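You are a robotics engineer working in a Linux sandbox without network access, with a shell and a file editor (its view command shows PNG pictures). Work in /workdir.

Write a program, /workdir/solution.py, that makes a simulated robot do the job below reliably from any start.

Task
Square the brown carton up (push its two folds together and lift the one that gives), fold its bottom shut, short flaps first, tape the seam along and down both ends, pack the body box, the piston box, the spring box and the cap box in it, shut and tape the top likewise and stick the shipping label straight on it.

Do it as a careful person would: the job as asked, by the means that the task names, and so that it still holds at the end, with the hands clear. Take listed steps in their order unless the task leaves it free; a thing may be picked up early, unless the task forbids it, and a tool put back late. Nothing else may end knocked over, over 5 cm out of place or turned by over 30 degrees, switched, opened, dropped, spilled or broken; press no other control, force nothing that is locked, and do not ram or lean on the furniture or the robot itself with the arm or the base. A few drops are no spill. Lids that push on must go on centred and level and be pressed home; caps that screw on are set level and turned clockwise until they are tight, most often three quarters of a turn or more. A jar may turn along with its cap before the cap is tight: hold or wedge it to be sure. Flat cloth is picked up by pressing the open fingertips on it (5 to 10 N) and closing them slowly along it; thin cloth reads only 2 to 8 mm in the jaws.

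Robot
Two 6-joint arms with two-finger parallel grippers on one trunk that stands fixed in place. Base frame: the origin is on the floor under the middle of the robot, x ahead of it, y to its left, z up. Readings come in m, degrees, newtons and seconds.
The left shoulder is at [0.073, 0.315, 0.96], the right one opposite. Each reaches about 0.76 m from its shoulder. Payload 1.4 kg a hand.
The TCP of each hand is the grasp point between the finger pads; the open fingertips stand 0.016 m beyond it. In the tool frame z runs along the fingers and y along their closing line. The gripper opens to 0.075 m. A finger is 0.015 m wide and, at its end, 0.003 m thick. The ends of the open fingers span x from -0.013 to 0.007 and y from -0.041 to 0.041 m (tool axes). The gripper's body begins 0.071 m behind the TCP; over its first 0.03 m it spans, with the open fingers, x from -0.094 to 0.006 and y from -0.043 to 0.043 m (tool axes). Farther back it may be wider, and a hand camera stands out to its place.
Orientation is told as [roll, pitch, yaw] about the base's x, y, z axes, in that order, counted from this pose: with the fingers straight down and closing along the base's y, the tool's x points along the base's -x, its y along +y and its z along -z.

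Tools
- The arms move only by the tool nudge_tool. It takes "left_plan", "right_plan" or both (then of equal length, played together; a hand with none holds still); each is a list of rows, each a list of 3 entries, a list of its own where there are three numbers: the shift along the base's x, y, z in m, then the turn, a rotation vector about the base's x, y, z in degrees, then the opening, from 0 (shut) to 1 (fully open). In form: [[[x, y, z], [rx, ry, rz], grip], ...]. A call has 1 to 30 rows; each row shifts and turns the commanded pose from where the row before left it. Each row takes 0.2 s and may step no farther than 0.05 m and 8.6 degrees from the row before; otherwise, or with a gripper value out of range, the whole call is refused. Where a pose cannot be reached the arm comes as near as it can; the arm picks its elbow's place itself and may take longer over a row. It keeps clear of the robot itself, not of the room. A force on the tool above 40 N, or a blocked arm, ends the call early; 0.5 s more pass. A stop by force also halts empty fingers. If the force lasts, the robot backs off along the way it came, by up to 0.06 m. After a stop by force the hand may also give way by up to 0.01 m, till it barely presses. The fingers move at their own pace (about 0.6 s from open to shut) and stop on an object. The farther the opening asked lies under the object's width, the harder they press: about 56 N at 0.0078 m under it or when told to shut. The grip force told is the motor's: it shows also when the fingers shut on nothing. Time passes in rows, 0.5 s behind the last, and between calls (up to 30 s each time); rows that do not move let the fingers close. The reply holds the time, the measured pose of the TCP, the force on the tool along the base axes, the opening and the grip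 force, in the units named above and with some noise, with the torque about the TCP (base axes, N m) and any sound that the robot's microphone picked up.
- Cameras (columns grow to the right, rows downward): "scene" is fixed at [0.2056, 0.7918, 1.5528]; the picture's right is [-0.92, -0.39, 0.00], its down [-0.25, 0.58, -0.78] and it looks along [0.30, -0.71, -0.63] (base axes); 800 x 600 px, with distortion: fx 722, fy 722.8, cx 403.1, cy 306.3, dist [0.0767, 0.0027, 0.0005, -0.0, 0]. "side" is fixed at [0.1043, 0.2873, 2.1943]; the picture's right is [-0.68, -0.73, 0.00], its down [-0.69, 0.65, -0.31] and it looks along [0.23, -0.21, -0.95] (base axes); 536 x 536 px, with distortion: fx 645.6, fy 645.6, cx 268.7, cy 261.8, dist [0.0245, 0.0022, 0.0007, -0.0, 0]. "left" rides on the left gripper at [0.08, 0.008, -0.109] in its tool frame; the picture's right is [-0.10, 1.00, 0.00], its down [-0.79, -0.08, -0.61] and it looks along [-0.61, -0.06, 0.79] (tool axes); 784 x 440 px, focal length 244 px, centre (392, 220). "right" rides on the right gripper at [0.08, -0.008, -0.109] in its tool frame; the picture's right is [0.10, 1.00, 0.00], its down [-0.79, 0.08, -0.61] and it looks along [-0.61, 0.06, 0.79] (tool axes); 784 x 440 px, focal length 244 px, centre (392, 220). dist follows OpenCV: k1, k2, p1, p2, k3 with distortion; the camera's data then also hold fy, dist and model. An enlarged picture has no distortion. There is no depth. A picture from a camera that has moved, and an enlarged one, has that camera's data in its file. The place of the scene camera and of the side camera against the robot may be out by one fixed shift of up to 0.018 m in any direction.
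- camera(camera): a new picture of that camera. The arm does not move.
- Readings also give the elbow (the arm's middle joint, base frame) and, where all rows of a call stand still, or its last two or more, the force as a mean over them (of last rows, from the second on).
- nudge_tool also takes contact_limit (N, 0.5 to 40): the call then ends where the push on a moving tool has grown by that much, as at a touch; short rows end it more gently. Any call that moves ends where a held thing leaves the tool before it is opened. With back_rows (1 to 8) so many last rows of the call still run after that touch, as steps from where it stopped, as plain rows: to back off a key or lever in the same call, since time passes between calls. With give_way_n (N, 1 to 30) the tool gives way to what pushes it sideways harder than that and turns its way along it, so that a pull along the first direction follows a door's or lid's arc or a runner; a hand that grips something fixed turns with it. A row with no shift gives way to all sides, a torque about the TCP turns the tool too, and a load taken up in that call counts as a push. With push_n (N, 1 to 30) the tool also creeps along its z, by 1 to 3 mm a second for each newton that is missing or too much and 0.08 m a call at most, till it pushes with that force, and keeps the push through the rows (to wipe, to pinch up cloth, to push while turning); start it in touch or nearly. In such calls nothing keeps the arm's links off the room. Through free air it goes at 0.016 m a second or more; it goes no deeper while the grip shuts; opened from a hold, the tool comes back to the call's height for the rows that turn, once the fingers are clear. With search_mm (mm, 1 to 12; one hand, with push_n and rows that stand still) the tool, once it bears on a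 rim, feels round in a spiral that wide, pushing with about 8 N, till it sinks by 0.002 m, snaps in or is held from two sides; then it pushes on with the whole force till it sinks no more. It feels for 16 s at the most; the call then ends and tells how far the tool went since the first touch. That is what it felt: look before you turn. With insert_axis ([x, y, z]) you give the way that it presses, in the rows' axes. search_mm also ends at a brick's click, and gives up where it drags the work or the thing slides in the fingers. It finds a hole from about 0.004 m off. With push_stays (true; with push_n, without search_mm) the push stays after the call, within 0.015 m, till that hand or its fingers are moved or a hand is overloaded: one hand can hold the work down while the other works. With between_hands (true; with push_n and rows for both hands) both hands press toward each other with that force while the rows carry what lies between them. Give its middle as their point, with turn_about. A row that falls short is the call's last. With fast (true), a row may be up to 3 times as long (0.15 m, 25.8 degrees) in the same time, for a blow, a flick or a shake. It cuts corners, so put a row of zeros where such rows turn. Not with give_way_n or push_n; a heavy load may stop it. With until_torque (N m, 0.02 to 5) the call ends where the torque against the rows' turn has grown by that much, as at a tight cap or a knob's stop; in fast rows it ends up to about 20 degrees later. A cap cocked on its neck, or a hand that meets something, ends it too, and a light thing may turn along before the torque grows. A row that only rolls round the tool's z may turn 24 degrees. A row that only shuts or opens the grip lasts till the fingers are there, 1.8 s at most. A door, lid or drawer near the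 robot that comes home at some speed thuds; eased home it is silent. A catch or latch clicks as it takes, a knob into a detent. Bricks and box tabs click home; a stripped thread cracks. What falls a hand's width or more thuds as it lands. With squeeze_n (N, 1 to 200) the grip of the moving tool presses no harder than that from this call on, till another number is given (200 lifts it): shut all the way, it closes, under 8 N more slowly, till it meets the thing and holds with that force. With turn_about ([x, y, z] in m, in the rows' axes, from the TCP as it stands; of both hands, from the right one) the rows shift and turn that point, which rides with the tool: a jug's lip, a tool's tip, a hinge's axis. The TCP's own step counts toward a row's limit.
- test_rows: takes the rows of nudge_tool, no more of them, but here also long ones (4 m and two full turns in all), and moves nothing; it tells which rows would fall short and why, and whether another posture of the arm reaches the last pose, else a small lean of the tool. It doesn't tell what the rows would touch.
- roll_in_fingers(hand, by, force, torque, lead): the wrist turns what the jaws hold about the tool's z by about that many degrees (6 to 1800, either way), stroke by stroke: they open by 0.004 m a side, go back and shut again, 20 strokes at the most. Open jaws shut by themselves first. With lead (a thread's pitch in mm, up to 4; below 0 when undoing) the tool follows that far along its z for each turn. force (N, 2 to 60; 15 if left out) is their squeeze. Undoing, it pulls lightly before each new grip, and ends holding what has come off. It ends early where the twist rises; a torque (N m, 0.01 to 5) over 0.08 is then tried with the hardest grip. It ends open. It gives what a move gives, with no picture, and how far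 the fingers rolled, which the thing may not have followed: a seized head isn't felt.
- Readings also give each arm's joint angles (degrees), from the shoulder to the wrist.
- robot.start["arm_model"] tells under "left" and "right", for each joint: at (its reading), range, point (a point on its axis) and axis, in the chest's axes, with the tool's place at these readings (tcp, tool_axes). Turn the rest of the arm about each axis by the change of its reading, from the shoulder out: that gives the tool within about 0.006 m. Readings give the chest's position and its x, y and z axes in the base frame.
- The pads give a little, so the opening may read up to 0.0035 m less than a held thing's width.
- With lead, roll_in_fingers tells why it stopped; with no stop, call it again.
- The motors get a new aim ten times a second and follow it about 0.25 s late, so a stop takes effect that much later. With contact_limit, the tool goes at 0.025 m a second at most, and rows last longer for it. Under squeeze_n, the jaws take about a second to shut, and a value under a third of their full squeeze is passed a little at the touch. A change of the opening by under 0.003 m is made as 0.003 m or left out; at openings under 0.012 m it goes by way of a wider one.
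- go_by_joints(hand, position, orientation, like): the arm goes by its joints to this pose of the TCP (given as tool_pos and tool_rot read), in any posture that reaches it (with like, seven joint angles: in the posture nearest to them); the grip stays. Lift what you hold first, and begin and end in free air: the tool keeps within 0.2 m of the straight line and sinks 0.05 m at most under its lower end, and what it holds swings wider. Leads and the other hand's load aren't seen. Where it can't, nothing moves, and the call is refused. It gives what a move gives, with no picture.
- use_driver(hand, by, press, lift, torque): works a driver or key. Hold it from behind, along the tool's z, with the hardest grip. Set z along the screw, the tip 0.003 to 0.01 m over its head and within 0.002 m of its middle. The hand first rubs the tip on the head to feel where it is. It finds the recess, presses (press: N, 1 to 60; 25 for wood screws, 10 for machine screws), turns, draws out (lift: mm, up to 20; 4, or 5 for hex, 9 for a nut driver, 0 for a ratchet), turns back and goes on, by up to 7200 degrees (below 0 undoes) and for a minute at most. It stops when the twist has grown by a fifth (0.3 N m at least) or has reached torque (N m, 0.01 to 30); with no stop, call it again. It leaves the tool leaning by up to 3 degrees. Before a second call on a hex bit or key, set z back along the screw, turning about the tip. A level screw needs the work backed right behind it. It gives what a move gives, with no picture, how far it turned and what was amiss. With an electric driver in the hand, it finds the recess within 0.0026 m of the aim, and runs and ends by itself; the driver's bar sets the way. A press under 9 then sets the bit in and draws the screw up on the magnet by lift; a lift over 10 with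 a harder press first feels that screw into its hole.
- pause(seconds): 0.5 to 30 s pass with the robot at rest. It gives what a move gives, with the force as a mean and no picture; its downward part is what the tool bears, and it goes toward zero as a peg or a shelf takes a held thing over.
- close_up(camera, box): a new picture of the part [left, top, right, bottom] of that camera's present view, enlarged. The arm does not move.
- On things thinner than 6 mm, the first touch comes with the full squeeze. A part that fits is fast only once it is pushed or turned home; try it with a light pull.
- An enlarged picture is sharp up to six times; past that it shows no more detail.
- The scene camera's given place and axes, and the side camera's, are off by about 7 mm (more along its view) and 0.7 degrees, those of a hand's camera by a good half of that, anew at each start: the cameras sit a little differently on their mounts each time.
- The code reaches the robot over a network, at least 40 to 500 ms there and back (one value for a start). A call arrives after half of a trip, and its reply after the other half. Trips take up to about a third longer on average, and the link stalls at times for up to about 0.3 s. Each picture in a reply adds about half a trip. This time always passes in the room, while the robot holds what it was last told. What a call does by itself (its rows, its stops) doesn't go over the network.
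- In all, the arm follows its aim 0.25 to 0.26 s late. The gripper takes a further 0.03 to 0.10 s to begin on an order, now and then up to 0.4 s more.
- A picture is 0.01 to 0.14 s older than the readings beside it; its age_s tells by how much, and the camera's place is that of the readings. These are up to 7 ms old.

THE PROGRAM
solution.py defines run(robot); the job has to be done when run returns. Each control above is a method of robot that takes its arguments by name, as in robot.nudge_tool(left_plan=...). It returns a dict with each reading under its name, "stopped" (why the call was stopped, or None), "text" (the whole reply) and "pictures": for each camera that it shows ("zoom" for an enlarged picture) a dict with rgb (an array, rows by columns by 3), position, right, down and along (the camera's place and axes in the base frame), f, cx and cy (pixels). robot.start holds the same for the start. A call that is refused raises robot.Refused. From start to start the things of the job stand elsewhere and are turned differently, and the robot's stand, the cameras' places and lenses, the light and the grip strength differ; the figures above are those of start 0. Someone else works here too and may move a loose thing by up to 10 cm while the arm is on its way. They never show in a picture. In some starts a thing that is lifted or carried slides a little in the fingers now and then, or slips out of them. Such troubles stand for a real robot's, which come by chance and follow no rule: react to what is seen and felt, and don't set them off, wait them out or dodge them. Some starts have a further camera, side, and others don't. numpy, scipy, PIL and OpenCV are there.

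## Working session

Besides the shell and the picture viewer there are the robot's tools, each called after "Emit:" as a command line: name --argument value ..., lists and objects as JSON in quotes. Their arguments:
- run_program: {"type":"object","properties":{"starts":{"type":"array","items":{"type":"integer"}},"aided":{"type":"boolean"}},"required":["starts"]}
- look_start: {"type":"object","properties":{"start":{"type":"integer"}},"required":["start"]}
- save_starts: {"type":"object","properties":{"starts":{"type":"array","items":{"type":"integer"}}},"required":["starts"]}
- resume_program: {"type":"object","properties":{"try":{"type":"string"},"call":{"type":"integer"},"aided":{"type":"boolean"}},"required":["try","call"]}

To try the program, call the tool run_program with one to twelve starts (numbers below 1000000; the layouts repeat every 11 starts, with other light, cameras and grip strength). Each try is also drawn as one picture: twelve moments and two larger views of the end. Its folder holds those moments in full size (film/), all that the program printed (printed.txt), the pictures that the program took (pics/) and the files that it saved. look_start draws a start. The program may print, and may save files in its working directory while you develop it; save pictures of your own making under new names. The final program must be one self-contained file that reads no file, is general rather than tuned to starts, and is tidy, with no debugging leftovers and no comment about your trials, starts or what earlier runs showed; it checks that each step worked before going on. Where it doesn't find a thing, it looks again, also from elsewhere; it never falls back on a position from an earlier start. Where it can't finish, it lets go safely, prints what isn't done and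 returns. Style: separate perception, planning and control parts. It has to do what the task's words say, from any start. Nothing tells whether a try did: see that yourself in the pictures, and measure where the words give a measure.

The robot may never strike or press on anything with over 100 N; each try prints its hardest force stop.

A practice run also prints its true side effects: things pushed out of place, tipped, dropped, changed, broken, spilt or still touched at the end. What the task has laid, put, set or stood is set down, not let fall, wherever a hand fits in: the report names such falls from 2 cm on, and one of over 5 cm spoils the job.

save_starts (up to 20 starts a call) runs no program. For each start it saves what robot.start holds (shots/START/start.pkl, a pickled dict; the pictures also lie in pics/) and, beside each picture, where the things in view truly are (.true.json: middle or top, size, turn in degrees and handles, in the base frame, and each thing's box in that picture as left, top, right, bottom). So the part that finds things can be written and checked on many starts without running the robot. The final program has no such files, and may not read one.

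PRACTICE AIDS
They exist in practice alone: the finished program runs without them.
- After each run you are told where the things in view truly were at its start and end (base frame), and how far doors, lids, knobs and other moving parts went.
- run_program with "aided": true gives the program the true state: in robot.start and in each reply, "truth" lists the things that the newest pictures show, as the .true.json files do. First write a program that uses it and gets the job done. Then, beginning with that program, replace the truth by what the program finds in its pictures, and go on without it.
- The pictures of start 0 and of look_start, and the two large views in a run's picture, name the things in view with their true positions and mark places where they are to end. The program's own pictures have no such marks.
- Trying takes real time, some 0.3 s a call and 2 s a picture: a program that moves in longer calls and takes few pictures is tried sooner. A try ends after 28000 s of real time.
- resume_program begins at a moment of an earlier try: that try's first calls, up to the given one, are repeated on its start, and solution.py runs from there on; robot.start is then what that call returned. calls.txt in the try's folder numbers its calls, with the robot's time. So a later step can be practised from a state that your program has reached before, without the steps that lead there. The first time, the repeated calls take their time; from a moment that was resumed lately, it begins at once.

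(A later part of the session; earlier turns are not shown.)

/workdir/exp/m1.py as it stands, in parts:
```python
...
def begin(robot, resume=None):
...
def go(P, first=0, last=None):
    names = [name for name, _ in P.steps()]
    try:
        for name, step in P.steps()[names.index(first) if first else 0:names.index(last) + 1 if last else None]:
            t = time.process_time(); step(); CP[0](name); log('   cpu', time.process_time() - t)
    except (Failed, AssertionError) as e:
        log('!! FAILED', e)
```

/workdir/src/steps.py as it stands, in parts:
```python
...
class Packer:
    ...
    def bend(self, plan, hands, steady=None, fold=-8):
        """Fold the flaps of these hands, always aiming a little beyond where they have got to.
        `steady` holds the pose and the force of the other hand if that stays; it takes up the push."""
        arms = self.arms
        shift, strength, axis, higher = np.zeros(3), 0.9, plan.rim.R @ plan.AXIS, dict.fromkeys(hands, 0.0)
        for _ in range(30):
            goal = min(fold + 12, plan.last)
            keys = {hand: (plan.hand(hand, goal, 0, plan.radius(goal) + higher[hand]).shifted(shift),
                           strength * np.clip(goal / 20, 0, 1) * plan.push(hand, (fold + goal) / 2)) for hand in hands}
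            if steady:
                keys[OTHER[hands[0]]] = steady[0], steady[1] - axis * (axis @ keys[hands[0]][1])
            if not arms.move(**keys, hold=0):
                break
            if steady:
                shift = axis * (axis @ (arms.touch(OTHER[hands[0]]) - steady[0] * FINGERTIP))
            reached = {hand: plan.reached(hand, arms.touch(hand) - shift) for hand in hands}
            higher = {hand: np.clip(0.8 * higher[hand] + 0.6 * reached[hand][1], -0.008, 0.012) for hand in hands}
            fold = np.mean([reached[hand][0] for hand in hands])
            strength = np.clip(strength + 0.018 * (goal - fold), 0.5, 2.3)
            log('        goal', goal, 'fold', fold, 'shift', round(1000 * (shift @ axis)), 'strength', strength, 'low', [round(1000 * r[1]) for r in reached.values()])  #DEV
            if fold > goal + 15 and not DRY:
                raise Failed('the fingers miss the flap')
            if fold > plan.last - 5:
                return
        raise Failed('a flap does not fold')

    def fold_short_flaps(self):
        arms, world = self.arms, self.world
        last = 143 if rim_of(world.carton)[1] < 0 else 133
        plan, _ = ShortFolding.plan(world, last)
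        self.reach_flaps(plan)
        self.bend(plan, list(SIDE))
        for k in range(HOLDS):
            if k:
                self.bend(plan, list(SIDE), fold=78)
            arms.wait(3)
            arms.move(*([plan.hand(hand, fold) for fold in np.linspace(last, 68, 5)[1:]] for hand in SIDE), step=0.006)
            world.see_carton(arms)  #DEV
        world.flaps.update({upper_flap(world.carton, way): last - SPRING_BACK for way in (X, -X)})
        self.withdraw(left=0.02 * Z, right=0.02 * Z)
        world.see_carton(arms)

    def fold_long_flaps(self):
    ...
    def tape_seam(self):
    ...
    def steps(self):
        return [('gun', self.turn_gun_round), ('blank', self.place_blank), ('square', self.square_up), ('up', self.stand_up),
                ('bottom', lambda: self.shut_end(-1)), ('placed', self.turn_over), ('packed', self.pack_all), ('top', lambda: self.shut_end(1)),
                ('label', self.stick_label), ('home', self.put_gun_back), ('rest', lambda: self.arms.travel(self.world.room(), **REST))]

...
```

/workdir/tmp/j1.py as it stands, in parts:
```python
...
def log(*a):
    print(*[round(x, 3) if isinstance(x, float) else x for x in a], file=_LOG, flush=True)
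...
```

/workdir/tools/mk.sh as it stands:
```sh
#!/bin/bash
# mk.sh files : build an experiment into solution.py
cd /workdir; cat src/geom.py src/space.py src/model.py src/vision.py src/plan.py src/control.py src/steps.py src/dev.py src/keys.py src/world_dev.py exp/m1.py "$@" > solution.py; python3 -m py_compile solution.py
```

```bash
cd /workdir; sed -n 420,760p src/plan.py
```

```text
            return blend(marks) - 0.01 * np.abs(plan.turns[:, 1]).sum() - awkward

        values, mark = best(score, cls.BOUNDS, 30, 2, 0.4)
        log('   plan tip', values.round(2), mark)  #DEV
        return cls(world, *values), mark


def work_place(world, end):
    """Where the carton is to stand, with this end up, for its short flaps and for packing: x, y and the seam's heading."""
    y = min(max(0.06 if end > 0 else 0.02, world.gun.p[1] + 0.19), world.tray.p[1] - 0.25)
    return max(0.44, world.edge + (0.075 if end > 0 else 0.088)), y, 67 + 145 * y if end > 0 else 90, end


GOODS_WIDE, GOODS_NARROW = 0.068, 0.055
GOODS_SPHERES = np.array([(x, y, 0, GOODS_HALF[2]) for x in (-0.007, 0.007) for y in (-0.027, 0, 0.027)])


def goods_grasp(facing, along, lean):
    """The tool in a box's axes, across it: so far toward its camera's side and leaning so that the camera rises."""
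    return Pose(R=rot(Z, 90 * facing)) * Pose((along, 0, GOODS_HALF[2] - 0.001), axes_zx(rot(Y, -lean) @ -Z, X))


def goods_ease(room, box, grasp):
    """How well the left hand can take or leave a box here."""
    shapes = {'left': hand_spheres(GOODS_WIDE)}
    return blend([ease(room, (box * grasp).shifted(lift * Z), shapes=shapes) for lift in (0, 0.05)]
                 + [room.gap(placed(box * grasp, shapes['left'])) / 0.008])


def room_without(world, name):
    return Room([TABLE] + world.fixtures() + world.carton_boxes() + [Box(pose, GOODS_HALF) for other, pose in world.goods.items() if other != name])


class Packing:
    """The left hand sets a box down in one quarter of the carton. The hand is nearly as long as the carton,
    so it holds the box by one end and goes in leaning, with its camera toward that quarter's end."""

    SHAPE, HOVER = hand_spheres(GOODS_NARROW), 0.01
    BOUNDS = [(-0.028, -0.005), (8, 25), (0.05, 0.055), (0.031, 0.038), (-14, 14), (-6, 6), (-6, 6), (-0.04, 0.04), (-0.04, 0.04)] + 3 * [(-20, 20)]

    def __init__(self, world, quarter, along, lean, x, y, roll, pitch, yaw, *entry):
        self.hold, rim = (along, lean), rim_of(world.carton)[0]
        self.grasp, turn = goods_grasp(1, along, lean), rot(Z, yaw - 90 * quarter[0])
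        axes = turn @ rot(Y, roll) @ rot(X, pitch)
        self.end = rim * Pose((quarter[0] * x, quarter[1] * y, CARD - DEPTH + self.HOVER + np.abs(axes[2]) @ GOODS_HALF), axes)
        self.rest = rim * Pose((quarter[0] * x, quarter[1] * y, CARD - DEPTH + GOODS_HALF[2]), turn)
        self.above = nudged(self.end, np.array((*entry[:2], DEPTH + FLAP + 0.004, *entry[2:])))
        self.cost = 0.01 * math.hypot(roll, pitch) + 0.003 * np.linalg.norm(entry[2:])

    def box(self, share):
        """The box on its way from over the carton (0) to its floor (1)."""
        pose = self.above.toward(self.end, min(1.0, 1.5 * share))
        return Pose((*pose.p[:2], np.interp(share, (0, 1), (self.above.p[2], self.end.p[2]))), pose.R)

    @classmethod
    def plan(cls, world, name, quarter):
        sides = Room([Box(pose, GOODS_HALF) for other, pose in world.goods.items() if other != name]
                     + [Box(box.frame * Pose(-0.05 * Z), box.half + 0.05 * Z)
                        for key, box in carton_boxes(world.carton, 90, world.flaps).items() if key[1] != -1])

        def score(*values):
            plan, marks = cls(world, quarter, *values), [1.0]
            for share in (0, 0.25, 0.45, 0.65, 0.85, 1):
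                q, margin = inverse('left', plan.box(share) * plan.grasp)
                marks += [(margin - 4) / 12, sides.gap(arm_spheres('left', q, cls.SHAPE)[7:]) / 0.01, sides.gap(placed(plan.box(share), GOODS_SPHERES)) / 0.01]
            return blend(marks) - plan.cost

        values, mark = best(score, cls.BOUNDS, 24, 2, 0.1)
        log('   plan pack', name, quarter, values.round(3), mark)  #DEV
        return cls(world, quarter, *values), mark


def plan_goods_grasp(world, name, hold):
    """The way round in which a box is best taken with this hold, and how well that goes."""
    room = room_without(world, name)
    return max(((facing, goods_ease(room, world.goods[name], goods_grasp(facing, *hold))) for facing in (1, -1)), key=lambda option: option[1])


def plan_goods_turn(world, name, hold):
    """A place on the tray where a box can be taken with this hold, and the grasp that brings it there."""
    room, box = room_without(world, name), world.goods[name]
    others = Room([Box(pose, GOODS_HALF) for other, pose in world.goods.items() if other != name])

    def place(x, y, turn):
        return Pose((*(world.tray * vec(x, y, 0))[:2], box.p[2]), rot(Z, turn) @ box.R)

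    def score(facing, x, y, turn, along, lean):
        goal, grasp = place(x, y, turn), goods_grasp(facing, along, lean)
        corners = Box(goal, GOODS_HALF).corners()
        marks = [goods_ease(room, pose, grasp) for pose in (box, goal)] + [max(goods_ease(room, goal, goods_grasp(way, *hold)) for way in (1, -1))]
        marks += [(others.gap(placed(goal, GOODS_SPHERES)) - 0.008) / 0.01, *((TRAY_HALF - np.abs(world.tray.inv() * corners).max(axis=0))[:2] / 0.008)]
        return blend(marks + [1.0]) - 3 * abs(along)

    facing = plan_goods_grasp(world, name, (0, -15))[0]
    values, mark = best(lambda *values: score(facing, *values), [(-0.06, 0.06), (-0.09, 0.09), (-95, 95), (-0.02, 0.025), (-35, 5)], 16, 2, 0.3)
    log('   plan goods turn', name, values.round(3), mark)  #DEV
    return place(*values[:3]), goods_grasp(facing, *values[3:])


SEAM_OPENING = 0.028
SEAM_HAND = hand_spheres(SEAM_OPENING)


class Folding:
    """Each hand pushes one of two opposite flaps in, so that the pushes cancel."""

    def __init__(self, world, last):
        self.rim, self.last, self.along = rim_of(world.carton)[0], last, 0.0

    def way(self, hand):
        """The way from the rim's middle to this hand's flap."""
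        return self.AXIS * SIDE[hand] * np.sign(self.rim.R[1] @ self.AXIS)

    def radius(self, fold):
        return np.interp(fold, *self.RADII)

    def hand(self, hand, fold, off=0.0, radius=None):
        """The hand so far off the flap at this fold."""
        point, inward = flap_face(self.rim, self.way(hand), fold, radius or self.radius(fold), self.along)
        return self.contact(hand, fold, point - off * inward, inward)

    def push(self, hand, fold):
        """The push that the flap takes at this fold."""
        return flap_face(self.rim, self.way(hand), fold, 0, 0)[1] * self.MOMENT / self.radius(fold)

    def reached(self, hand, tip):
        """The fold of the flap when the hand's fingertips are here, and how far they have slid toward its crease."""
        fold = min(range(-10, int(self.last) + 10, 2), key=lambda fold: np.linalg.norm(self.hand(hand, fold) * FINGERTIP - tip))
        meant, outer = (self.hand(hand, fold, 0, self.radius(fold) + more) * FINGERTIP for more in (0, 0.01))
        return fold, (meant - tip) @ unit(outer - meant)

    def marks(self, rooms):
        return [ease(room, *(self.hand(hand, fold) for hand, fold in zip(SIDE, folds)), self.SHAPES) for folds, room in rooms.items()]

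    @classmethod
    def plan(cls, world, last):
        stages = cls.stages(last)
        ways = [cls(world, last, *np.mean(cls.BOUNDS, axis=1)).way(hand) for hand in SIDE]
        rooms = dict(zip(stages, rooms_with(world, [zip(ways, folds) for folds in stages])))

        def score(*values):
            plan = cls(world, last, *values)
            return blend(plan.marks(rooms) + [1.2]) - plan.cost

        values, mark = best(score, cls.BOUNDS, 24, 2, 0.2)
        log('   plan fold', values.round(2), mark)  #DEV
        return cls(world, last, *values), mark


class ShortFolding(Folding):
    """Both short flaps go in together. The spread fingertips keep the walls square."""

    AXIS, MOMENT, RADII = X, 0.28, ((0, 90), (0.06, 0.06))
    OPENINGS = {'left': 0.06, 'right': 0.06}
    SHAPES = {hand: hand_spheres(opening) for hand, opening in OPENINGS.items()}
    BOUNDS = 2 * [(45, 68), (5, 58), (-20, 20), (-20, 20)]

    def __init__(self, world, last, *values):
        super().__init__(world, last)
        self.leans = {'left': values[:4], 'right': values[4:]}
        self.cost = 0.008 * np.abs(values[2:4] + values[6:]).sum()

    @staticmethod
    def stages(last):
        return [(fold, fold) for fold in np.linspace(0, last, 4)]

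    def contact(self, hand, fold, point, inward):
        lean, sideways = (np.interp(fold, (0, self.last), self.leans[hand][k:k + 2]) for k in (0, 2))
        axes = self.rim.R @ rot(self.way(hand), sideways) @ aim(heading(-self.way(hand)), lean)
        return pressing(point, axes, inward, self.OPENINGS[hand])


class LongFolding(Folding):
    """The right hand folds its flap with one finger and hooks the other over the carton's edge, while the left hand braces.
    Then the left hand folds its own, takes it anew, open across the seam, and ends with a finger on each flap."""

    AXIS, MOMENT, RADII, BRACE, HOOK = Y, 0.36, ((55, 80), (0.06, 0.054)), 0.032, 0.054
    OPENINGS = {'left': 0.0, 'right': FULL_OPENING}
    SHAPES = {hand: hand_spheres(opening) for hand, opening in OPENINGS.items()}
    BOUNDS = NATURAL + [(5, 50), (17, 24), (-10, 10), (-0.035, 0.0), (0.055, 0.082), (10, 42)]

    def __init__(self, world, last, *values):
        super().__init__(world, last)
        self.near = -np.sign(self.rim.R[0, 0])
        self.along, self.place, self.lean = self.near * values[6], self.near * values[7], values[8]
        self.turns = {'left': natural('left', self.rim.p, *values[:3]), 'right': self.across('right', *values[3:6])}
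        self.cost = 0.005 * abs(values[5]) + 3 * abs(values[6])

    @staticmethod
    def stages(last):
        return [(0, 0), (0, 45), (0, 90), (45, 90), (90, 90)]

    def across(self, hand, lean, tilt=0.0, twist=0.0):
        """Tool axes that close across the seam, leaning along it and tilted away from the other hand."""
        return self.rim.R @ rot(X, -self.way(hand)[1] * tilt) @ aim(heading(-self.near * X) + twist, lean)

    def contact(self, hand, fold, point, inward):
        axes = self.turns[hand]
        outward = axes[:, 1] * np.sign(axes[:, 1] @ self.rim.R @ self.way(hand))
        return pressing(point, axes, inward).shifted(self.OPENINGS[hand] / 2 * outward)

    def seam_hand(self, fold, off=0.0):
        """The left hand across the seam, with one finger so far off its flap at this fold, and the way into the flap."""
        way = self.way('left')
        point, inward = flap_face(self.rim, way, fold, (WIDTH - SEAM_OPENING) / 2, self.place)
        return pressing(point - off * inward, self.across('left', self.lean), inward).shifted(-SEAM_OPENING / 2 * self.rim.R @ way), inward

    def marks(self, rooms):
        shapes, hook = {**self.SHAPES, 'left': SEAM_HAND}, self.hand('right', 90)
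        return super().marks(rooms) + [ease(rooms[90, 90], self.seam_hand(*stage)[0], hook, shapes) for stage in ((40, 0.01), (90, 0))] + [
            ease(rooms[0, 0], self.hand('left', 0, 0, self.BRACE))]


class Taping:
    """The roller goes up the far end, along the seam and down the near end, while the left hand holds the carton.

    Places are those of the roller's axle, in the axes of the rim."""

    END, TOP, DROP = LENGTH / 2 + CARD + 0.008, 0.009, 0.055
    BOUNDS = [(0, 14), (0, 40), (54, 70), (-0.05, 0.06)] + NATURAL

    def __init__(self, rim, grasp, first_tilt, middle_tilt, last_tilt, place, *turns):
        self.rim, self.grasp = Pose(rim.p, axes_zx(Z, -np.sign(rim.R[0, 0]) * rim.R[:, 0])), grasp
        self.tilts, self.shift = (first_tilt, middle_tilt, last_tilt), np.zeros(3)
        point = self.rim * vec(place, -WIDTH / 2 + 0.018, CARD / 2)
        self.steady, self.cost = pressing(point, natural('left', point, *turns), -Z), 2 * abs(place)

    def hand(self, place, height, tilt=None):
        """At no tilt the gun's nose points down; with more, the handle leads."""
        tilt = np.interp(place, (-self.END, -0.04, self.END - 0.02), self.tilts) if tilt is None else tilt
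        axes = self.rim.R @ np.column_stack([-Z, -X, Y]) @ rot(Z, tilt)
        return touching(self.rim * (vec(place, 0, height) + self.shift), axes, ROLLER) * self.grasp

    def mark(self, clutter, seam_hold=None):
        half = (LENGTH / 2 + CARD, WIDTH / 2 + CARD, (self.rim.p[2] - TABLE_Z) / 2)
        room, gun = clutter.plus([Box(self.rim * Pose(-half[2] * Z), half)]), hand_spheres(0.022, placed(self.grasp.inv(), GUN_SPHERES))
        early = [self.hand(-self.END - 0.022, -self.DROP), self.hand(-self.END - 0.022, 0.01), self.hand(-0.05, self.TOP)]
        late = [self.hand(place, self.TOP) for place in (-0.05, 0.02, self.END)] + [self.hand(self.END + 0.005, -self.DROP, tilt) for tilt in (None, 30)]
        marks = [ease(room, seam_hold, hand, {'left': SEAM_HAND, 'right': gun}, None) for hand in early]
        marks += [ease(room, right=early[0], shapes={'right': gun}, fingers=clutter)]
        return blend(marks + [ease(room, self.steady, hand, {'right': gun}, None) for hand in late] + [1.2]) - self.cost

    @classmethod
    def plan(cls, world, grasp, seam_hold):
        rim, clutter = rim_of(world.carton)[0], Room(world.clutter(gun=False) + [TABLE])
        values, mark = best(lambda *values: cls(rim, grasp, *values).mark(clutter, seam_hold), cls.BOUNDS, enough=0.3)
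        log('   plan tape', values.round(2), mark)  #DEV
        return cls(rim, grasp, *values), mark

    @classmethod
    def place(cls, world, grasp, end):
        """Where the carton is to stand, with this end up, for its long flaps and the tape: x, y and the seam's heading."""
        clutter, things = Room(world.clutter(gun=False) + [TABLE]), Room(world.clutter())

        def score(x, y, seam, *values):
            carton = standing_pose(x, y, seam, end)
            marks = [cls(rim_of(carton)[0], grasp, *values).mark(clutter), 0.6] + resting_marks(world, things, carton)
            return blend(marks) - 0.003 * abs(seam - 160) - 0.5 * math.hypot(x - 0.46, y)

        values, mark = best(score, [(0.42, 0.6), (-0.08, 0.16), (150, 175)] + cls.BOUNDS, enough=0.2)
        log('   plan tape place', values.round(2), mark)  #DEV
        return (*values[:3], end)


class Labelling:
    """The right hand lifts the label's free tab with one finger, pinches it and lays the label on a top flap, far end first.
    The left hand pins it there while the right draws its finger off the glue, and then rubs it down.

    A label's axes have y along it, away from the tab."""

    GAP, BITE, TAB, ASIDE, PIN = 0.026, 0.013, 0.038, 0.031, 0.042
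    BOUNDS = [(35, 56), (30, 50), (-25, 25)] + NATURAL
    SHAPES = {'right': hand_spheres(GAP)}

    def __init__(self, label, top, facing, side, first_pitch, last_pitch, skew, *turns):
        self.label, self.facing, self.pitches, self.skew = label, facing, (first_pitch, last_pitch), skew
        along = top.R[:, 0] * np.sign(top.R[0, 0])
        self.goal = Pose(top.p, axes_zy(Z, along)) * Pose((side * self.ASIDE, 0, 0))
        self.rub_axes = natural('left', self.goal.p, *turns)

    def pinch(self, label, pitch, ahead, height, opening=0.0):
        """The right hand with the end of a label's tab on its lower finger, so far from where that end lies when flat."""
        axes = label.R @ rot(X, -pitch) @ rot(Z, self.skew) @ axes_zx(Y, self.facing * X)
        return touching(label * vec(0, ahead - LABEL_HALF[1], height), axes, FINGERTIP - (0, np.sign(axes[2, 1]) * opening / 2, self.BITE))

    def taking(self, ahead, height, opening=0.0):
        return self.pinch(self.label, self.pitches[0], ahead, height, opening)

    def laying(self, slope, lift=0.0, opening=0.0):
        """The right hand when the label's far end is in its place and the part beyond the tab rises toward it at this slope."""
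        rise = vec(0, 1, 0) * 2 * LABEL_HALF[1] - (2 * LABEL_HALF[1] - self.TAB) * (rot(X, -slope) @ Y) - self.TAB * (rot(X, -self.pitches[1]) @ Y)
        return self.pinch(self.goal, self.pitches[1], rise[1], rise[2] + lift, opening)

    def rub(self, x, y, height=0.0):
        return pressing(self.goal * vec(x, y, height), self.rub_axes, -Z)

    @classmethod
    def plan(cls, world, top):
        room = world.room()

        def score(*values):
            plan = cls(world.label, top, *values)
            poses = [plan.taking(*place, cls.GAP) for place in ((-0.025, 0.02), (0, -0.007), (0, 0.1))] + [plan.laying(50, 0.03)]
            marks = [ease(room, right=pose, shapes=cls.SHAPES) for pose in poses]
            marks += [ease(room, plan.rub(0, cls.PIN), plan.laying(0).backed(back), cls.SHAPES, apart=0.025) for back in (0, 0.03)]
            marks += [ease(room, plan.rub(x, y, 0.01)) for x in (-0.025, 0.025) for y in (-0.05, 0.05)]
            return blend(marks + [0.8]) - 0.01 * (sum(plan.pitches) + abs(plan.skew))

        options = [(kind, *best(lambda *values: score(*kind, *values), cls.BOUNDS, 12, 1)) for kind in itertools.product((1, -1), repeat=2)]
        kind, values, mark = max(options, key=lambda option: option[2])
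        log('   plan label', kind, values.round(1), mark + 0.01 * sum(values[:2]))  #DEV
        return cls(world.label, top, *kind, *values)


CAMERA_AXES = np.array([[0, 1, 0], [-0.79, 0, -0.61], [-0.61, 0, 0.79]]).T
CAMERA = {hand: Pose((0.08, 0.008 * side, -0.109), rot(Z, 5.7 * side) @ axes_zx(CAMERA_AXES[:, 2], Y)) for hand, side in SIDE.items()}


def plan_look(room, hand, target, eye, shape=OPEN_HAND):
    """A free pose from which the hand's camera, near the place `eye`, has the target in the open part of its picture."""
    def pose(x, y, z, *turns):
        return touching(eye + (x, y, z), natural(hand, eye, *turns), CAMERA[hand].p)

    def score(*values):
        right, down, along = (pose(*values) * CAMERA[hand]).inv() * target
        off = math.hypot(math.atan2(right, along) / 2, math.atan2(down, along) + 0.36)
        return blend([ease(room, **{hand: pose(*values)}, shapes={hand: shape}, fingers=room), 0.6]) - 3 * off ** 2 - 6 * np.linalg.norm(values[:3])

    values, mark = best(score, [(-0.1, 0.1)] * 3 + [(-30, 80)] + NATURAL[1:], 20, 2, 0.2)
    log('   plan look', values.round(2), mark)  #DEV
    return pose(*values)
```

```bash
cd /workdir; awk '/checkpoint packed/,/^452 /' runs/064_start5/log.txt | cut -c1-200 | head -120; cat src/model.py
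```

```text
== checkpoint packed call 399
   cpu 20.785
   plan fold [46.14 39.41 -1.98 -0.16 68.   39.26  1.95  0.03] 0.511
400 approach t747 L 468 204 900 e -1 -0 -2/0 -0 -0 F -1 1 -1 w60 | R 394 -96 892 e -4 -1 -2/-0 1 0 F 0 -0 0 w60
401 reach_fl t749 L 462 186 900 e -2 1 -1/0 0 0 F 2 1 -1 w60 | R 399 -76 891 e -4 -1 -3/-1 0 -0 F -1 -0 0 w60
402 settle t749 R 405 -75 896 e 2 0 1/0 -0 -0 F -1 -1 0 w60
403 bend t750 L 458 172 902 e -4 -1 0/-0 0 0 F -0 1 -0 w60 | R 407 -62 895 e 1 1 0/0 -1 0 F -1 -2 -0 w60
        goal 4 fold 5.0 shift 0 strength 0.882 low [0, 0]
404 bend t751 L 457 160 901 e -2 0 1/-1 0 0 F 4 3 1 w60 | R 411 -49 897 e 2 0 2/0 -1 0 F -2 -5 1 w60
        goal 17.0 fold 15.0 shift 0 strength 0.918 low [-1, -3]
405 bend t752 L 456 152 896 e -1 1 -0/-0 0 0 F 2 4 1 w60 | R 411 -36 896 e -0 2 1/1 -0 0 F 0 -3 3 w60
        goal 27.0 fold 25.0 shift 0 strength 0.954 low [1, -1]
406 bend t753 L 454 141 891 e -1 1 -2/0 -0 -0 F 1 4 2 w60 | R 413 -28 893 e -1 -1 -3/-0 0 0 F -2 -4 2 w60
        goal 37.0 fold 33.0 shift 0 strength 1.026 low [2, 3]
407 bend t754 L 452 134 886 e -0 3 -6/1 -0 -0 F 3 5 1 w60 | R 414 -20 888 e -2 -3 -6/-1 1 -0 F -3 -5 0 w60
        goal 45.0 fold 42.0 shift 0 strength 1.08 low [4, 6]
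408 bend t754 L 450 129 881 e 1 11 -9/3 -1 0 F 2 6 2 w60 | R 416 -13 880 e -3 -5 -10/-2 1 -1 F -3 -4 3 w60
        goal 54.0 fold 51.0 shift 0 strength 1.134 low [7, 7]
409 bend t755 L 449 122 876 e 2 14 -9/4 -1 0 F 2 4 2 w60 | R 417 -6 870 e -4 -8 -14/-2 2 -1 F -1 -2 2 w60
        goal 63.0 fold 63.0 shift 0 strength 1.134 low [11, 7]
410 bend t756 L 443 111 864 e -1 14 -10/4 -1 1 F 1 3 3 w60 | R 418 3 856 e -5 -8 -16/-3 2 -1 F -2 -3 3 w60
        goal 75.0 fold 81.0 shift 0 strength 1.026 low [5, 4]
411 bend t757 L 439 100 843 e -4 7 -9/3 0 0 F 0 -0 2 w60 | R 419 12 840 e -5 -3 -10/-2 1 0 F -1 -1 3 w60
        goal 93.0 fold 99.0 shift 0 strength 0.918 low [-6, -6]
412 bend t758 L 438 105 823 e -7 4 -9/2 1 -0 F -1 -2 3 w60 | R 419 5 821 e -4 -3 -10/-2 1 -0 F -1 0 3 w60
        goal 111.0 fold 118.0 shift 0 strength 0.792 low [-7, -4]
413 bend t758 L 442 119 811 e -6 4 -5/1 0 0 F -0 -2 3 w60 | R 418 -5 809 e -2 -3 -5/-1 0 -0 F -1 -0 2 w60
        goal 130.0 fold 133.0 shift 0 strength 0.738 low [-2, -2]
415 fold_sho t765 L 446 110 876 e -1 -1 -2/-0 0 0 F 0 0 -1 w60 | R 420 -0 877 e -0 2 1/-0 -0 -0 F 2 -0 -1 w60
   carton [0.359 0.074 0.79 ] x [ 0.24  0.97 -0.  ] y [-0.  0.  1.] open 89 kb=90 fb=90 lb=90 rb=90 lt=75 rt=76 n 10 fit 0.0019
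417 bend t766 L 442 107 845 e -3 2 -10/1 1 -0 F -0 0 2 w60 | R 415 1 842 e -7 -4 -13/-2 2 -0 F -2 -1 2 w60
        goal 90 fold 99.0 shift 0 strength 0.738 low [2, 6]
418 bend t767 L 442 110 825 e -4 4 -8/1 1 -0 F 0 -0 2 w60 | R 418 4 823 e -4 -3 -9/-1 1 -0 F -1 0 1 w60
        goal 111.0 fold 118.0 shift 0 strength 0.612 low [0, -2]
419 bend t768 L 443 118 810 e -5 3 -6/1 1 0 F -1 -1 3 w60 | R 419 -5 810 e -1 -2 -4/-1 0 -0 F -1 0 3 w60
        goal 130.0 fold 134.0 shift 0 strength 0.54 low [-3, -2]
421 fold_sho t775 L 445 111 876 e -2 -0 -2/0 0 -0 F 0 -0 -1 w60 | R 420 1 877 e 0 3 1/0 -0 0 F 0 0 0 w60
   carton [0.359 0.074 0.79 ] x [ 0.24  0.97 -0.  ] y [0. 0. 1.] open 89 kb=90 fb=90 lb=90 rb=90 lt=77 rt=79 n 10 fit 0.0019
423 bend t776 L 442 109 846 e -4 4 -9/1 1 0 F 1 0 3 w60 | R 415 1 841 e -7 -4 -13/-2 2 -1 F 0 -0 2 w60
        goal 90 fold 98.0 shift 0 strength 0.756 low [4, 6]
424 bend t777 L 442 111 825 e -4 7 -9/2 1 -0 F -0 -1 3 w60 | R 419 2 823 e -4 -6 -9/-2 1 -0 F -1 -2 2 w60
        goal 110.0 fold 118.0 shift 0 strength 0.612 low [1, 0]
425 bend t777 L 442 117 809 e -6 3 -5/1 1 -0 F -1 -2 2 w60 | R 421 -3 810 e 1 -2 -4/-1 -0 -0 F -0 1 2 w60
        goal 130.0 fold 133.0 shift 0 strength 0.558 low [-4, -4]
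427 fold_sho t784 L 447 110 876 e -1 -1 -1/0 -0 -0 F 2 -0 -1 w60 | R 422 1 877 e 1 3 1/-0 -1 0 F 0 1 0 w60
   carton [0.359 0.074 0.79 ] x [ 0.24  0.97 -0.  ] y [0. 0. 1.] open 89 kb=90 fb=90 lb=90 rb=90 lt=77 rt=80 n 10 fit 0.0018
429 withdraw t786 L 447 110 899 e 0 -1 1/-0 -0 -0 F -2 0 -1 w60 | R 421 -0 897 e 0 2 1/0 -1 -0 F 0 0 -1 w60
   carton [0.359 0.074 0.79 ] x [ 0.24  0.97 -0.  ] y [0. 0. 1.] open 89 kb=90 fb=90 lb=90 rb=90 lt=77 rt=80 n 10 fit 0.0018
== checkpoint short1 call 430
   plan tape place [  0.54   0.   159.54  11.91  38.55  54.     0.06  80.   -46.92 -52.85] 0.178
   plan flap carry [  0.001 -34.353   0.029   0.005   0.002   0.     -0.873] (180, 'left', 'front', 1) 1.197
431 carry_by t796 L 365 115 941 e -3 1 -2/-0 0 -0 F 0 0 1 w60 | R 297 -360 1032 e -3 0 2/-0 -0 0 F 0 1 -1 w60
432 travel t797 L 364 115 940 e -3 0 -3/0 0 -0 F -0 -1 0 w41
433 carry_by t798 L 358 84 894 e -3 0 -4/0 0 0 F 1 -1 -0 w41
434 settle t799 L 358 85 897 e -3 1 -1/-0 0 -0 F -1 1 -1 w41
435 settle t800 L 361 85 899 e 0 1 1/0 -0 -0 F -0 1 1 w41
436 set_grip t802 L 360 85 898 e -0 1 0/0 -0 -0 F -1 1 -0 w3
   flap grip 0.003
437 carry_by t807 L 495 -65 901 e -3 2 0/1 0 -0 F -2 2 -2 w3
   carton [ 0.512 -0.065  0.791] x [-0.93  0.36 -0.  ] y [0. 0. 1.] open 89 kb=90 fb=90 lb=90 rb=90 ft=-2 lt=77 rt=80 n 10 fit 0.0022
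439 settle t808 L 497 -68 901 e -1 0 0/1 0 0 F -1 2 -0 w3
440 carry_by t809 L 497 -68 900 e -1 -0 1/1 0 -0 F 2 0 4 w3
   carton [ 0.514 -0.067  0.791] x [-0.94  0.35  0.  ] y [0. 0. 1.] open 89 kb=90 fb=90 lb=90 rb=90 ft=-2 lt=77 rt=80 n 10 fit 0.0021
442 set_grip t811 L 497 -67 901 e -1 0 2/1 0 -0 F -0 0 -0 w42
443 carry_by t813 L 474 -63 943 e 2 -5 2/-1 -1 0 F 1 -1 1 w42
444 withdraw t814 L 461 -58 963 e 2 -4 1/-0 -0 0 F 1 -1 1 w42
   carton [ 0.514 -0.066  0.79 ] x [-0.94  0.35  0.  ] y [0.01 0.   1.  ] open 89 kb=90 fb=90 lb=90 rb=90 lt=77 rt=80 n 10 fit 0.0021
== checkpoint turned1 call 445
   plan fold [ 52.01 -44.39 -51.31   5.    24.    10.    -0.     0.08  36.91] 0.266
446 approach t821 L 588 121 876 e 3 -1 2/0 -1 -0 F -2 -0 -1 w42 | R 482 -135 893 e -8 1 -4/0 1 -0 F -1 -1 -0 w75
447 travel t823 L 588 120 875 e 3 -1 0/-0 -1 0 F 0 -0 0 w0
448 reach_fl t824 L 576 102 870 e -2 -1 -5/0 1 -0 F 0 -0 -0 w0 | R 492 -117 894 e -5 0 -3/0 0 0 F -1 -1 -0 w75
449 settle t825 L 578 104 876 e 0 1 1/0 -0 0 F 0 -0 -1 w0 | R 496 -118 895 e -1 -1 -1/-0 0 -0 F -1 -1 -0 w75
450 bend t826 L 573 88 878 e -1 -3 3/-0 -1 -0 F 1 2 0 w0 | R 502 -105 896 e 0 1 -0/-0 0 -0 F -2 -1 -1 w75
        goal 4 fold 6.0 shift -2 strength 0.864 low [0]
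451 bend t827 L 573 87 881 e -1 -5 6/-0 -1 0 F 4 5 0 w0 | R 507 -96 896 e 0 -1 1/0 0 -0 F -4 -6 1 w74
        goal 18.0 fold 14.0 shift -1 strength 0.936 low [-1]
452 bend t828 L 574 86 887 e 0 -5 12/-0 -1 -0 F -0 4 1 w0 | R 510 -93 896 e -1 -7 4/-0 0 -0 F -2 -7 3 w74


# ---------------------------------------------------------------------------
# The things of the job
# ---------------------------------------------------------------------------

CARD = 0.004
LENGTH, WIDTH, DEPTH, FLAP = 0.21, 0.15, 0.096, 0.076
SHORT_INSET, SHORT_GAP = 0.004, 0.003
GOODS = {'body box': 'red', 'piston box': 'green', 'spring box': 'yellow', 'cap box': 'blue'}
GOODS_HALF = vec(0.024, 0.044, 0.017)


def wall_frames(opening):
    """Each wall's middle on its inner face, in the carton's axes: x round the tube, y along it, z inward.

    The carton's axes lie in the middle of its front wall, whose bottom flap is at -y and whose inside faces +z."""
    up = vec(math.cos(math.radians(opening)), 0, math.sin(math.radians(opening)))
    a, b = vec(-LENGTH / 2, 0, CARD / 2), vec(LENGTH / 2, 0, CARD / 2)
    return {'front': Pose((a + b) / 2), 'right': Pose(b + WIDTH / 2 * up, rot(Y, -opening)),
            'back': Pose((a + b) / 2 + WIDTH * up, rot(Y, 180)), 'left': Pose(a + WIDTH / 2 * up, rot(Y, 180 - opening))}


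def carton_boxes(pose, opening, flaps):
    """The walls and flaps as blocks. `flaps` gives the inward fold of each (wall, end); the bottom end is -1."""
    boxes = {}
    for wall, frame in wall_frames(opening).items():
        short = wall in ('left', 'right')
        half_span, half_depth = (WIDTH if short else LENGTH) / 2, DEPTH / 2 - SHORT_INSET * short
        frame = pose * frame
        boxes[wall] = Box(frame * Pose((0, 0, -CARD / 2)), (half_span, half_depth, CARD / 2))
        for end in (-1, 1):
            hinge = frame * Pose((0, end * half_depth, 0), rot(X, end * flaps.get((wall, end), 0.0)))
            boxes[wall, end] = Box(hinge * Pose((0, end * FLAP / 2, -CARD / 2)), (half_span - SHORT_GAP * short, FLAP / 2, CARD / 2))
    return boxes


TRAY_HALF = vec(0.095, 0.125, 0.0055)
FEEDER_HALF = vec(0.06, 0.059, 0.0375)
LABEL_HALF = vec(0.038, 0.057, 0.0003)
GUN_HEIGHT = 0.029
ROLL, ROLLER, HANDLE = vec(0.03, 0.008, 0), vec(0.142, -0.052, 0), vec(-0.093, -0.015, 0)


def gun_boxes(pose):
    """The tape gun as blocks. Its axes: x from the handle to the nose, z along the axle of the roll."""
    roll = [Box(Pose(ROLL, rot(Z, angle)), (0.052, 0.030, GUN_HEIGHT)) for angle in (0, 60, 120)]
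    nose = Box(Pose((0.115, -0.032, 0), rot(Z, -35)), (0.045, 0.015, GUN_HEIGHT))
    return [box.moved(pose) for box in roll + [nose, Box(Pose(HANDLE), (0.0625, 0.011, 0.017))]]
```

```bash
cd /workdir; for r in 050 051 052 053 054 055 056; do echo == $r; grep -E "goal .* fold|carton " runs/${r}_start5/log.txt | cut -c1-150 | tail -n 400 | awk '/lt=/{p=1} p' | head -0; done; grep -l "ft=90" runs/*/log.txt; grep -E "goal .* fold|carton " runs/056_start5/log.txt | cut -c1-150 | head -40; for n in 2 3 4 5 6 7 8 9 10; do echo "-- $n"; tail -n 3 tmp/dry_$n.out | cut -c1-200; grep -E "FAILED|checkpoint rest" tmp/${n}dry/log.txt; done
```

```text
== 050
== 051
== 052
== 053
== 054
== 055
== 056
runs/050_start5/log.txt
runs/056_start5/log.txt
   carton [0.589 0.094 0.79 ] x [ 0.94 -0.33 -0.  ] y [0.01 0.02 1.  ] open 88 kb=90 fb=90 lb=90 rb=90 kt=-2 lt=80 rt=80 n 11 fit 0.0023
   carton [0.59  0.091 0.79 ] x [ 0.94 -0.33  0.  ] y [-0. -0.  1.] open 88 kb=90 fb=90 lb=90 rb=90 lt=80 rt=80 n 11 fit 0.0018
   carton [0.591 0.091 0.791] x [ 0.94 -0.33 -0.  ] y [-0. -0.  1.] open 88 kb=90 fb=90 lb=90 rb=90 lt=80 rt=80 n 11 fit 0.0020
        goal 4 fold 8.0 shift 3 strength 0.828 low [-3]
   carton [0.589 0.089 0.79 ] x [ 0.95 -0.32 -0.  ] y [ 0. -0.  1.] open 88 kb=90 fb=90 lb=90 rb=90 kt=4 lt=80 rt=80 n 10 fit 0.0019
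        goal 20.0 fold 14.0 shift 1 strength 0.936 low [-3]
   carton [0.59  0.092 0.79 ] x [ 0.96 -0.29 -0.  ] y [ 0. -0.  1.] open 88 kb=90 fb=90 lb=90 rb=90 kt=8 ft=6 lt=80 rt=80 n 10 fit 0.0019
        goal 26.0 fold 16.0 shift 1 strength 1.116 low [-4]
   carton [0.591 0.093 0.79 ] x [ 0.96 -0.29 -0.01] y [ 0. -0.  1.] open 89 kb=90 fb=90 lb=90 rb=90 kt=10 ft=8 lt=80 rt=81 n 10 fit 0.0019
        goal 28.0 fold 18.0 shift 1 strength 1.296 low [-4]
   carton [0.592 0.093 0.79 ] x [ 0.96 -0.28 -0.  ] y [0. 0. 1.] open 89 kb=90 fb=90 lb=90 rb=90 kt=12 ft=8 lt=80 rt=81 n 10 fit 0.0021
        goal 30.0 fold 20.0 shift 1 strength 1.476 low [-5]
   carton [0.593 0.094 0.79 ] x [ 0.96 -0.28 -0.  ] y [ 0. -0.  1.] open 89 kb=90 fb=90 lb=90 rb=90 kt=14 ft=9 lt=80 rt=81 n 10 fit 0.0020
        goal 32.0 fold 24.0 shift 1 strength 1.62 low [-5]
   carton [0.593 0.094 0.79 ] x [ 0.96 -0.28  0.  ] y [-0.  0.  1.] open 89 kb=90 fb=90 lb=90 rb=90 kt=16 ft=11 lt=80 rt=82 n 10 fit 0.0019
        goal 36.0 fold 26.0 shift 2 strength 1.8 low [-5]
   carton [0.594 0.093 0.79 ] x [ 0.96 -0.28  0.  ] y [-0. -0.  1.] open 90 kb=90 fb=90 lb=90 rb=90 kt=19 ft=11 lt=80 rt=82 n 10 fit 0.0021
        goal 38.0 fold 28.0 shift 3 strength 1.98 low [-6]
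   carton [0.594 0.094 0.79 ] x [ 0.96 -0.28 -0.  ] y [0. 0. 1.] open 90 kb=90 fb=90 lb=90 rb=90 kt=19 ft=13 lt=80 rt=82 n 10 fit 0.0022
        goal 40.0 fold 28.0 shift 5 strength 2.196 low [-7]
   carton [0.594 0.094 0.79 ] x [ 0.96 -0.28  0.  ] y [-0. -0.  1.] open 90 kb=90 fb=90 lb=90 rb=90 kt=20 ft=14 lt=81 rt=82 n 10 fit 0.0022
        goal 40.0 fold 30.0 shift 7 strength 2.3 low [-9]
   carton [0.594 0.094 0.79 ] x [ 0.96 -0.28  0.  ] y [-0. -0.  1.] open 90 kb=90 fb=90 lb=90 rb=90 kt=21 ft=16 lt=81 rt=83 n 10 fit 0.0021
        goal 42.0 fold 32.0 shift 8 strength 2.3 low [-9]
   carton [0.594 0.094 0.79 ] x [ 0.96 -0.28  0.  ] y [-0. -0.  1.] open 90 kb=90 fb=90 lb=90 rb=90 kt=22 ft=17 lt=82 rt=83 n 10 fit 0.0020
        goal 44.0 fold 36.0 shift 9 strength 2.3 low [-9]
   carton [0.594 0.094 0.79 ] x [ 0.96 -0.28  0.  ] y [0. 0. 1.] open 90 kb=90 fb=90 lb=90 rb=90 kt=24 ft=18 lt=82 rt=84 n 10 fit 0.0023
        goal 48.0 fold 38.0 shift 10 strength 2.3 low [-10]
   carton [0.594 0.094 0.79 ] x [ 0.96 -0.28  0.  ] y [-0.  0.  1.] open 90 kb=90 fb=90 lb=90 rb=90 kt=26 ft=19 lt=83 rt=84 n 10 fit 0.0022
        goal 50.0 fold 40.0 shift 11 strength 2.3 low [-11]
   carton [0.594 0.094 0.79 ] x [ 0.96 -0.28  0.  ] y [-0. -0.  1.] open 90 kb=90 fb=90 lb=90 rb=90 kt=29 ft=19 lt=83 rt=85 n 10 fit 0.0020
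        goal 52.0 fold 60.0 shift 11 strength 2.156 low [-13]
   carton [0.594 0.094 0.79 ] x [ 0.96 -0.28  0.  ] y [-0.   -0.01  1.  ] open 90 kb=90 fb=90 lb=90 rb=90 kt=53 ft=20 lt=87 rt=87 n 11 fit 0.0019
        goal 72.0 fold 82.0 shift 12 strength 1.976 low [-8]
   carton [0.593 0.084 0.791] x [ 0.95 -0.3   0.  ] y [-0.   -0.01  1.  ] open 90 kb=90 fb=90 lb=90 rb=90 kt=82 ft=11 lt=89 rt=89 n 11 fit 0.0020
        goal 90 fold 92.0 shift 8 strength 1.94 low [1]
   carton [0.59  0.081 0.791] x [ 0.95 -0.3   0.  ] y [-0.   -0.01  1.  ] open 90 kb=90 fb=90 lb=90 rb=90 kt=90 ft=7 lt=90 rt=90 n 11 fit 0.0019
   carton [0.589 0.088 0.79 ] x [ 0.96 -0.26 -0.  ] y [-0.   -0.01  1.  ] open 90 kb=90 fb=90 lb=90 rb=90 kt=90 ft=12 lt=90 rt=90 n 11 fit 0.0019
   carton [0.589 0.088 0.791] x [ 0.96 -0.26  0.  ] y [-0.   -0.01  1.  ] open 90 kb=90 fb=90 lb=90 rb=90 kt=90 ft=9 lt=90 rt=90 n 11 fit 0.0018
        goal 4 fold 6.0 shift 0 strength 0.864 low [-1]
-- 2
   !! arms 538 -0.011
   !! arms 539 -0.009
start 2 calls 596 t 904
== checkpoint rest call 596
-- 3
   !! arms 570 0.014
   !! arms 571 0.016
start 3 calls 628 t 938
== checkpoint rest call 628
-- 4
   !! arms 594 -0.0
   !! arms 595 0.001
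start 4 calls 651 t 988
== checkpoint rest call 651
-- 5
start 5 calls 102 t 156
-- 6
   !! arms 540 0.007
   !! arms 541 0.008
start 6 calls 598 t 902
== checkpoint rest call 598
-- 7
   !! margin 559 right 0.5 [ 50.  45.  67.  42. 146. -31.]
   !! margin 569 left -8.0 [21. 77. 14. 53. 47. -6.]
start 7 calls 631 t 945
== checkpoint rest call 631
-- 8
   !! arms 588 0.009
   !! arms 589 0.009
start 8 calls 646 t 966
== checkpoint rest call 646
-- 9
   !! arms 586 0.016
   !! arms 587 0.012
start 9 calls 643 t 966
== checkpoint rest call 643
-- 10
   !! arms 571 0.004
   !! arms 572 0.006
start 10 calls 631 t 965
== checkpoint rest call 631
```

```bash
cd /workdir; python3 - <<'E'
import re
s=open('src/steps.py').read()
s=s.replace("for _ in range(30):\n            goal = min(fold + 12","for _ in range(40):\n            goal = min(fold + 12")
s=s.replace("0.5, 2.3)","0.5, 3.3)")
s=s.replace("< 0 else 133","< 0 else 136")
open('src/steps.py','w').write(s)
E
cat > exp/j2.py <<'E'
def run(robot):
    P, arms, world, cp = begin(robot, ('064_start5', 'turned1'))
    try:
        P.fold_long_flaps(); cp('long1'); P.tape_seam(); cp('top')
    except Failed as e:
        return log('!! FAILED', e)
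    go(P, 'label')
E
tools/mk.sh exp/j2.py
```

```text
(no output)
```

Emit:
resume_program --try "064_start5" --call 445 --aided true

```text
start 5: the program ran to its end; ended at 844 s after 28 calls; force stops 0; side effects: carton back top is still touched; carton front top is still touched; picture: runs/065_start5/film.png
truly, at the start (base frame, m): brown carton middle [0.545, 0.173, 0.742], turned -88.0 degrees; body box middle [0.437, 0.437, 0.762], turned -88.0 degrees; brown carton inside top [0.503, 0.172, 0.818], turned -88.0 degrees; piston box middle [0.437, 0.349, 0.762], turned -93.0 degrees; spring box middle [0.559, 0.437, 0.762], turned -91.0 degrees; cap box middle [0.559, 0.349, 0.762], turned -87.0 degrees; shipping label middle [0.433, -0.351, 0.815], turned -106.0 degrees; brown carton back bottom flap middle [0.464, 0.021, 0.751], turned to 0.0 degrees (shut 90.0, open 0.0); brown carton right bottom flap middle [0.468, -0.009, 0.744], turned to -0.0 degrees (shut 90.0, open 0.0); brown carton front bottom flap middle [0.459, 0.171, 0.742], turned to 0.0 degrees (shut 90.0, open 0.0); brown carton left bottom flap middle [0.462, 0.201, 0.748], turned to 0.0 degrees (shut 90.0, open 0.0); brown carton back wall middle [0.55, 0.023, 0.751], turned to 178.0 degrees (shut 90.0, open 0.0); brown carton left wall middle [0.544, 0.203, 0.748], turned to 2.0 degrees (shut 90.0, open 0.0); red tape gun middle [0.538, -0.175, 0.769], turned -2.0 degrees; grey goods tray middle [0.498, 0.393, 0.745], turned -90.0 degrees; brown carton back top flap middle [0.636, 0.026, 0.751], turned to 0.0 degrees (shut 90.0, open 0.0)
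truly, at the end (base frame, m): brown carton middle [0.517, -0.066, 0.79], turned 162.0 degrees; body box middle [0.578, -0.035, 0.764], turned -116.0 degrees; piston box middle [0.599, 0.026, 0.764], turned -102.0 degrees; cap box middle [0.506, 0.061, 0.764], turned -110.0 degrees; shipping label middle [0.433, -0.351, 0.815], turned -106.0 degrees; brown carton front top flap middle [0.528, -0.033, 0.854], turned to 65.6 degrees (shut 90.0, open 0.0); brown carton back top flap middle [0.559, 0.061, 0.871], turned to 31.7 degrees (shut 90.0, open 0.0); brown carton left top flap middle [0.606, -0.015, 0.835], turned to 88.1 degrees (shut 90.0, open 0.0); brown carton right top flap middle [0.476, 0.029, 0.835], turned to 88.1 degrees (shut 90.0, open 0.0); brown carton back wall middle [0.565, 0.08, 0.79], turned to 90.1 degrees (shut 90.0, open 0.0); brown carton front bottom flap middle [0.529, -0.03, 0.742], turned to 90.0 degrees (shut 90.0, open 0.0); brown carton right wall middle [0.44, 0.041, 0.79], turned to 89.9 degrees (shut 90.0, open 0.0); brown carton left bottom flap middle [0.606, -0.015, 0.745], turned to 89.7 degrees (shut 90.0, open 0.0); brown carton right bottom flap middle [0.476, 0.029, 0.745], turned to 89.7 degrees (shut 90.0, open 0.0); brown carton back bottom flap middle [0.553, 0.044, 0.742], turned to 90.0 degrees (shut 90.0, open 0.0); red tape gun middle [0.403, -0.216, 0.769], turned 159.0 degrees
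truly, parts that move: brown carton back bottom flap turns from 90 (shut) to 0 (open) degrees: 0 at the start, 0 to 90.3 on the way, 90 at the end; brown carton right bottom flap turns from 90 (shut) to 0 (open) degrees: -0 at the start, -0 to 90.3 on the way, 89.7 at the end; brown carton front bottom flap turns from 90 (shut) to 0 (open) degrees: 0 at the start, -0.5 to 90.4 on the way, 90 at the end; brown carton left bottom flap turns from 90 (shut) to 0 (open) degrees: 0 at the start, 0 to 90.4 on the way, 89.7 at the end; brown carton back wall turns from 90 (shut) to 0 (open) degrees: 178 at the start, 90 to 178 on the way, 90.1 at the end; brown carton left wall turns from 90 (shut) to 0 (open) degrees: 2 at the start, 2 to 90 on the way, 89.9 at the end; brown carton back top flap turns from 90 (shut) to 0 (open) degrees: 0 at the start, -2 to 31.7 on the way, 31.7 at the end; brown carton right wall turns from 90 (shut) to 0 (open) degrees: 88.9 at the start, 88.8 to 90 on the way, 89.9 at the end
```

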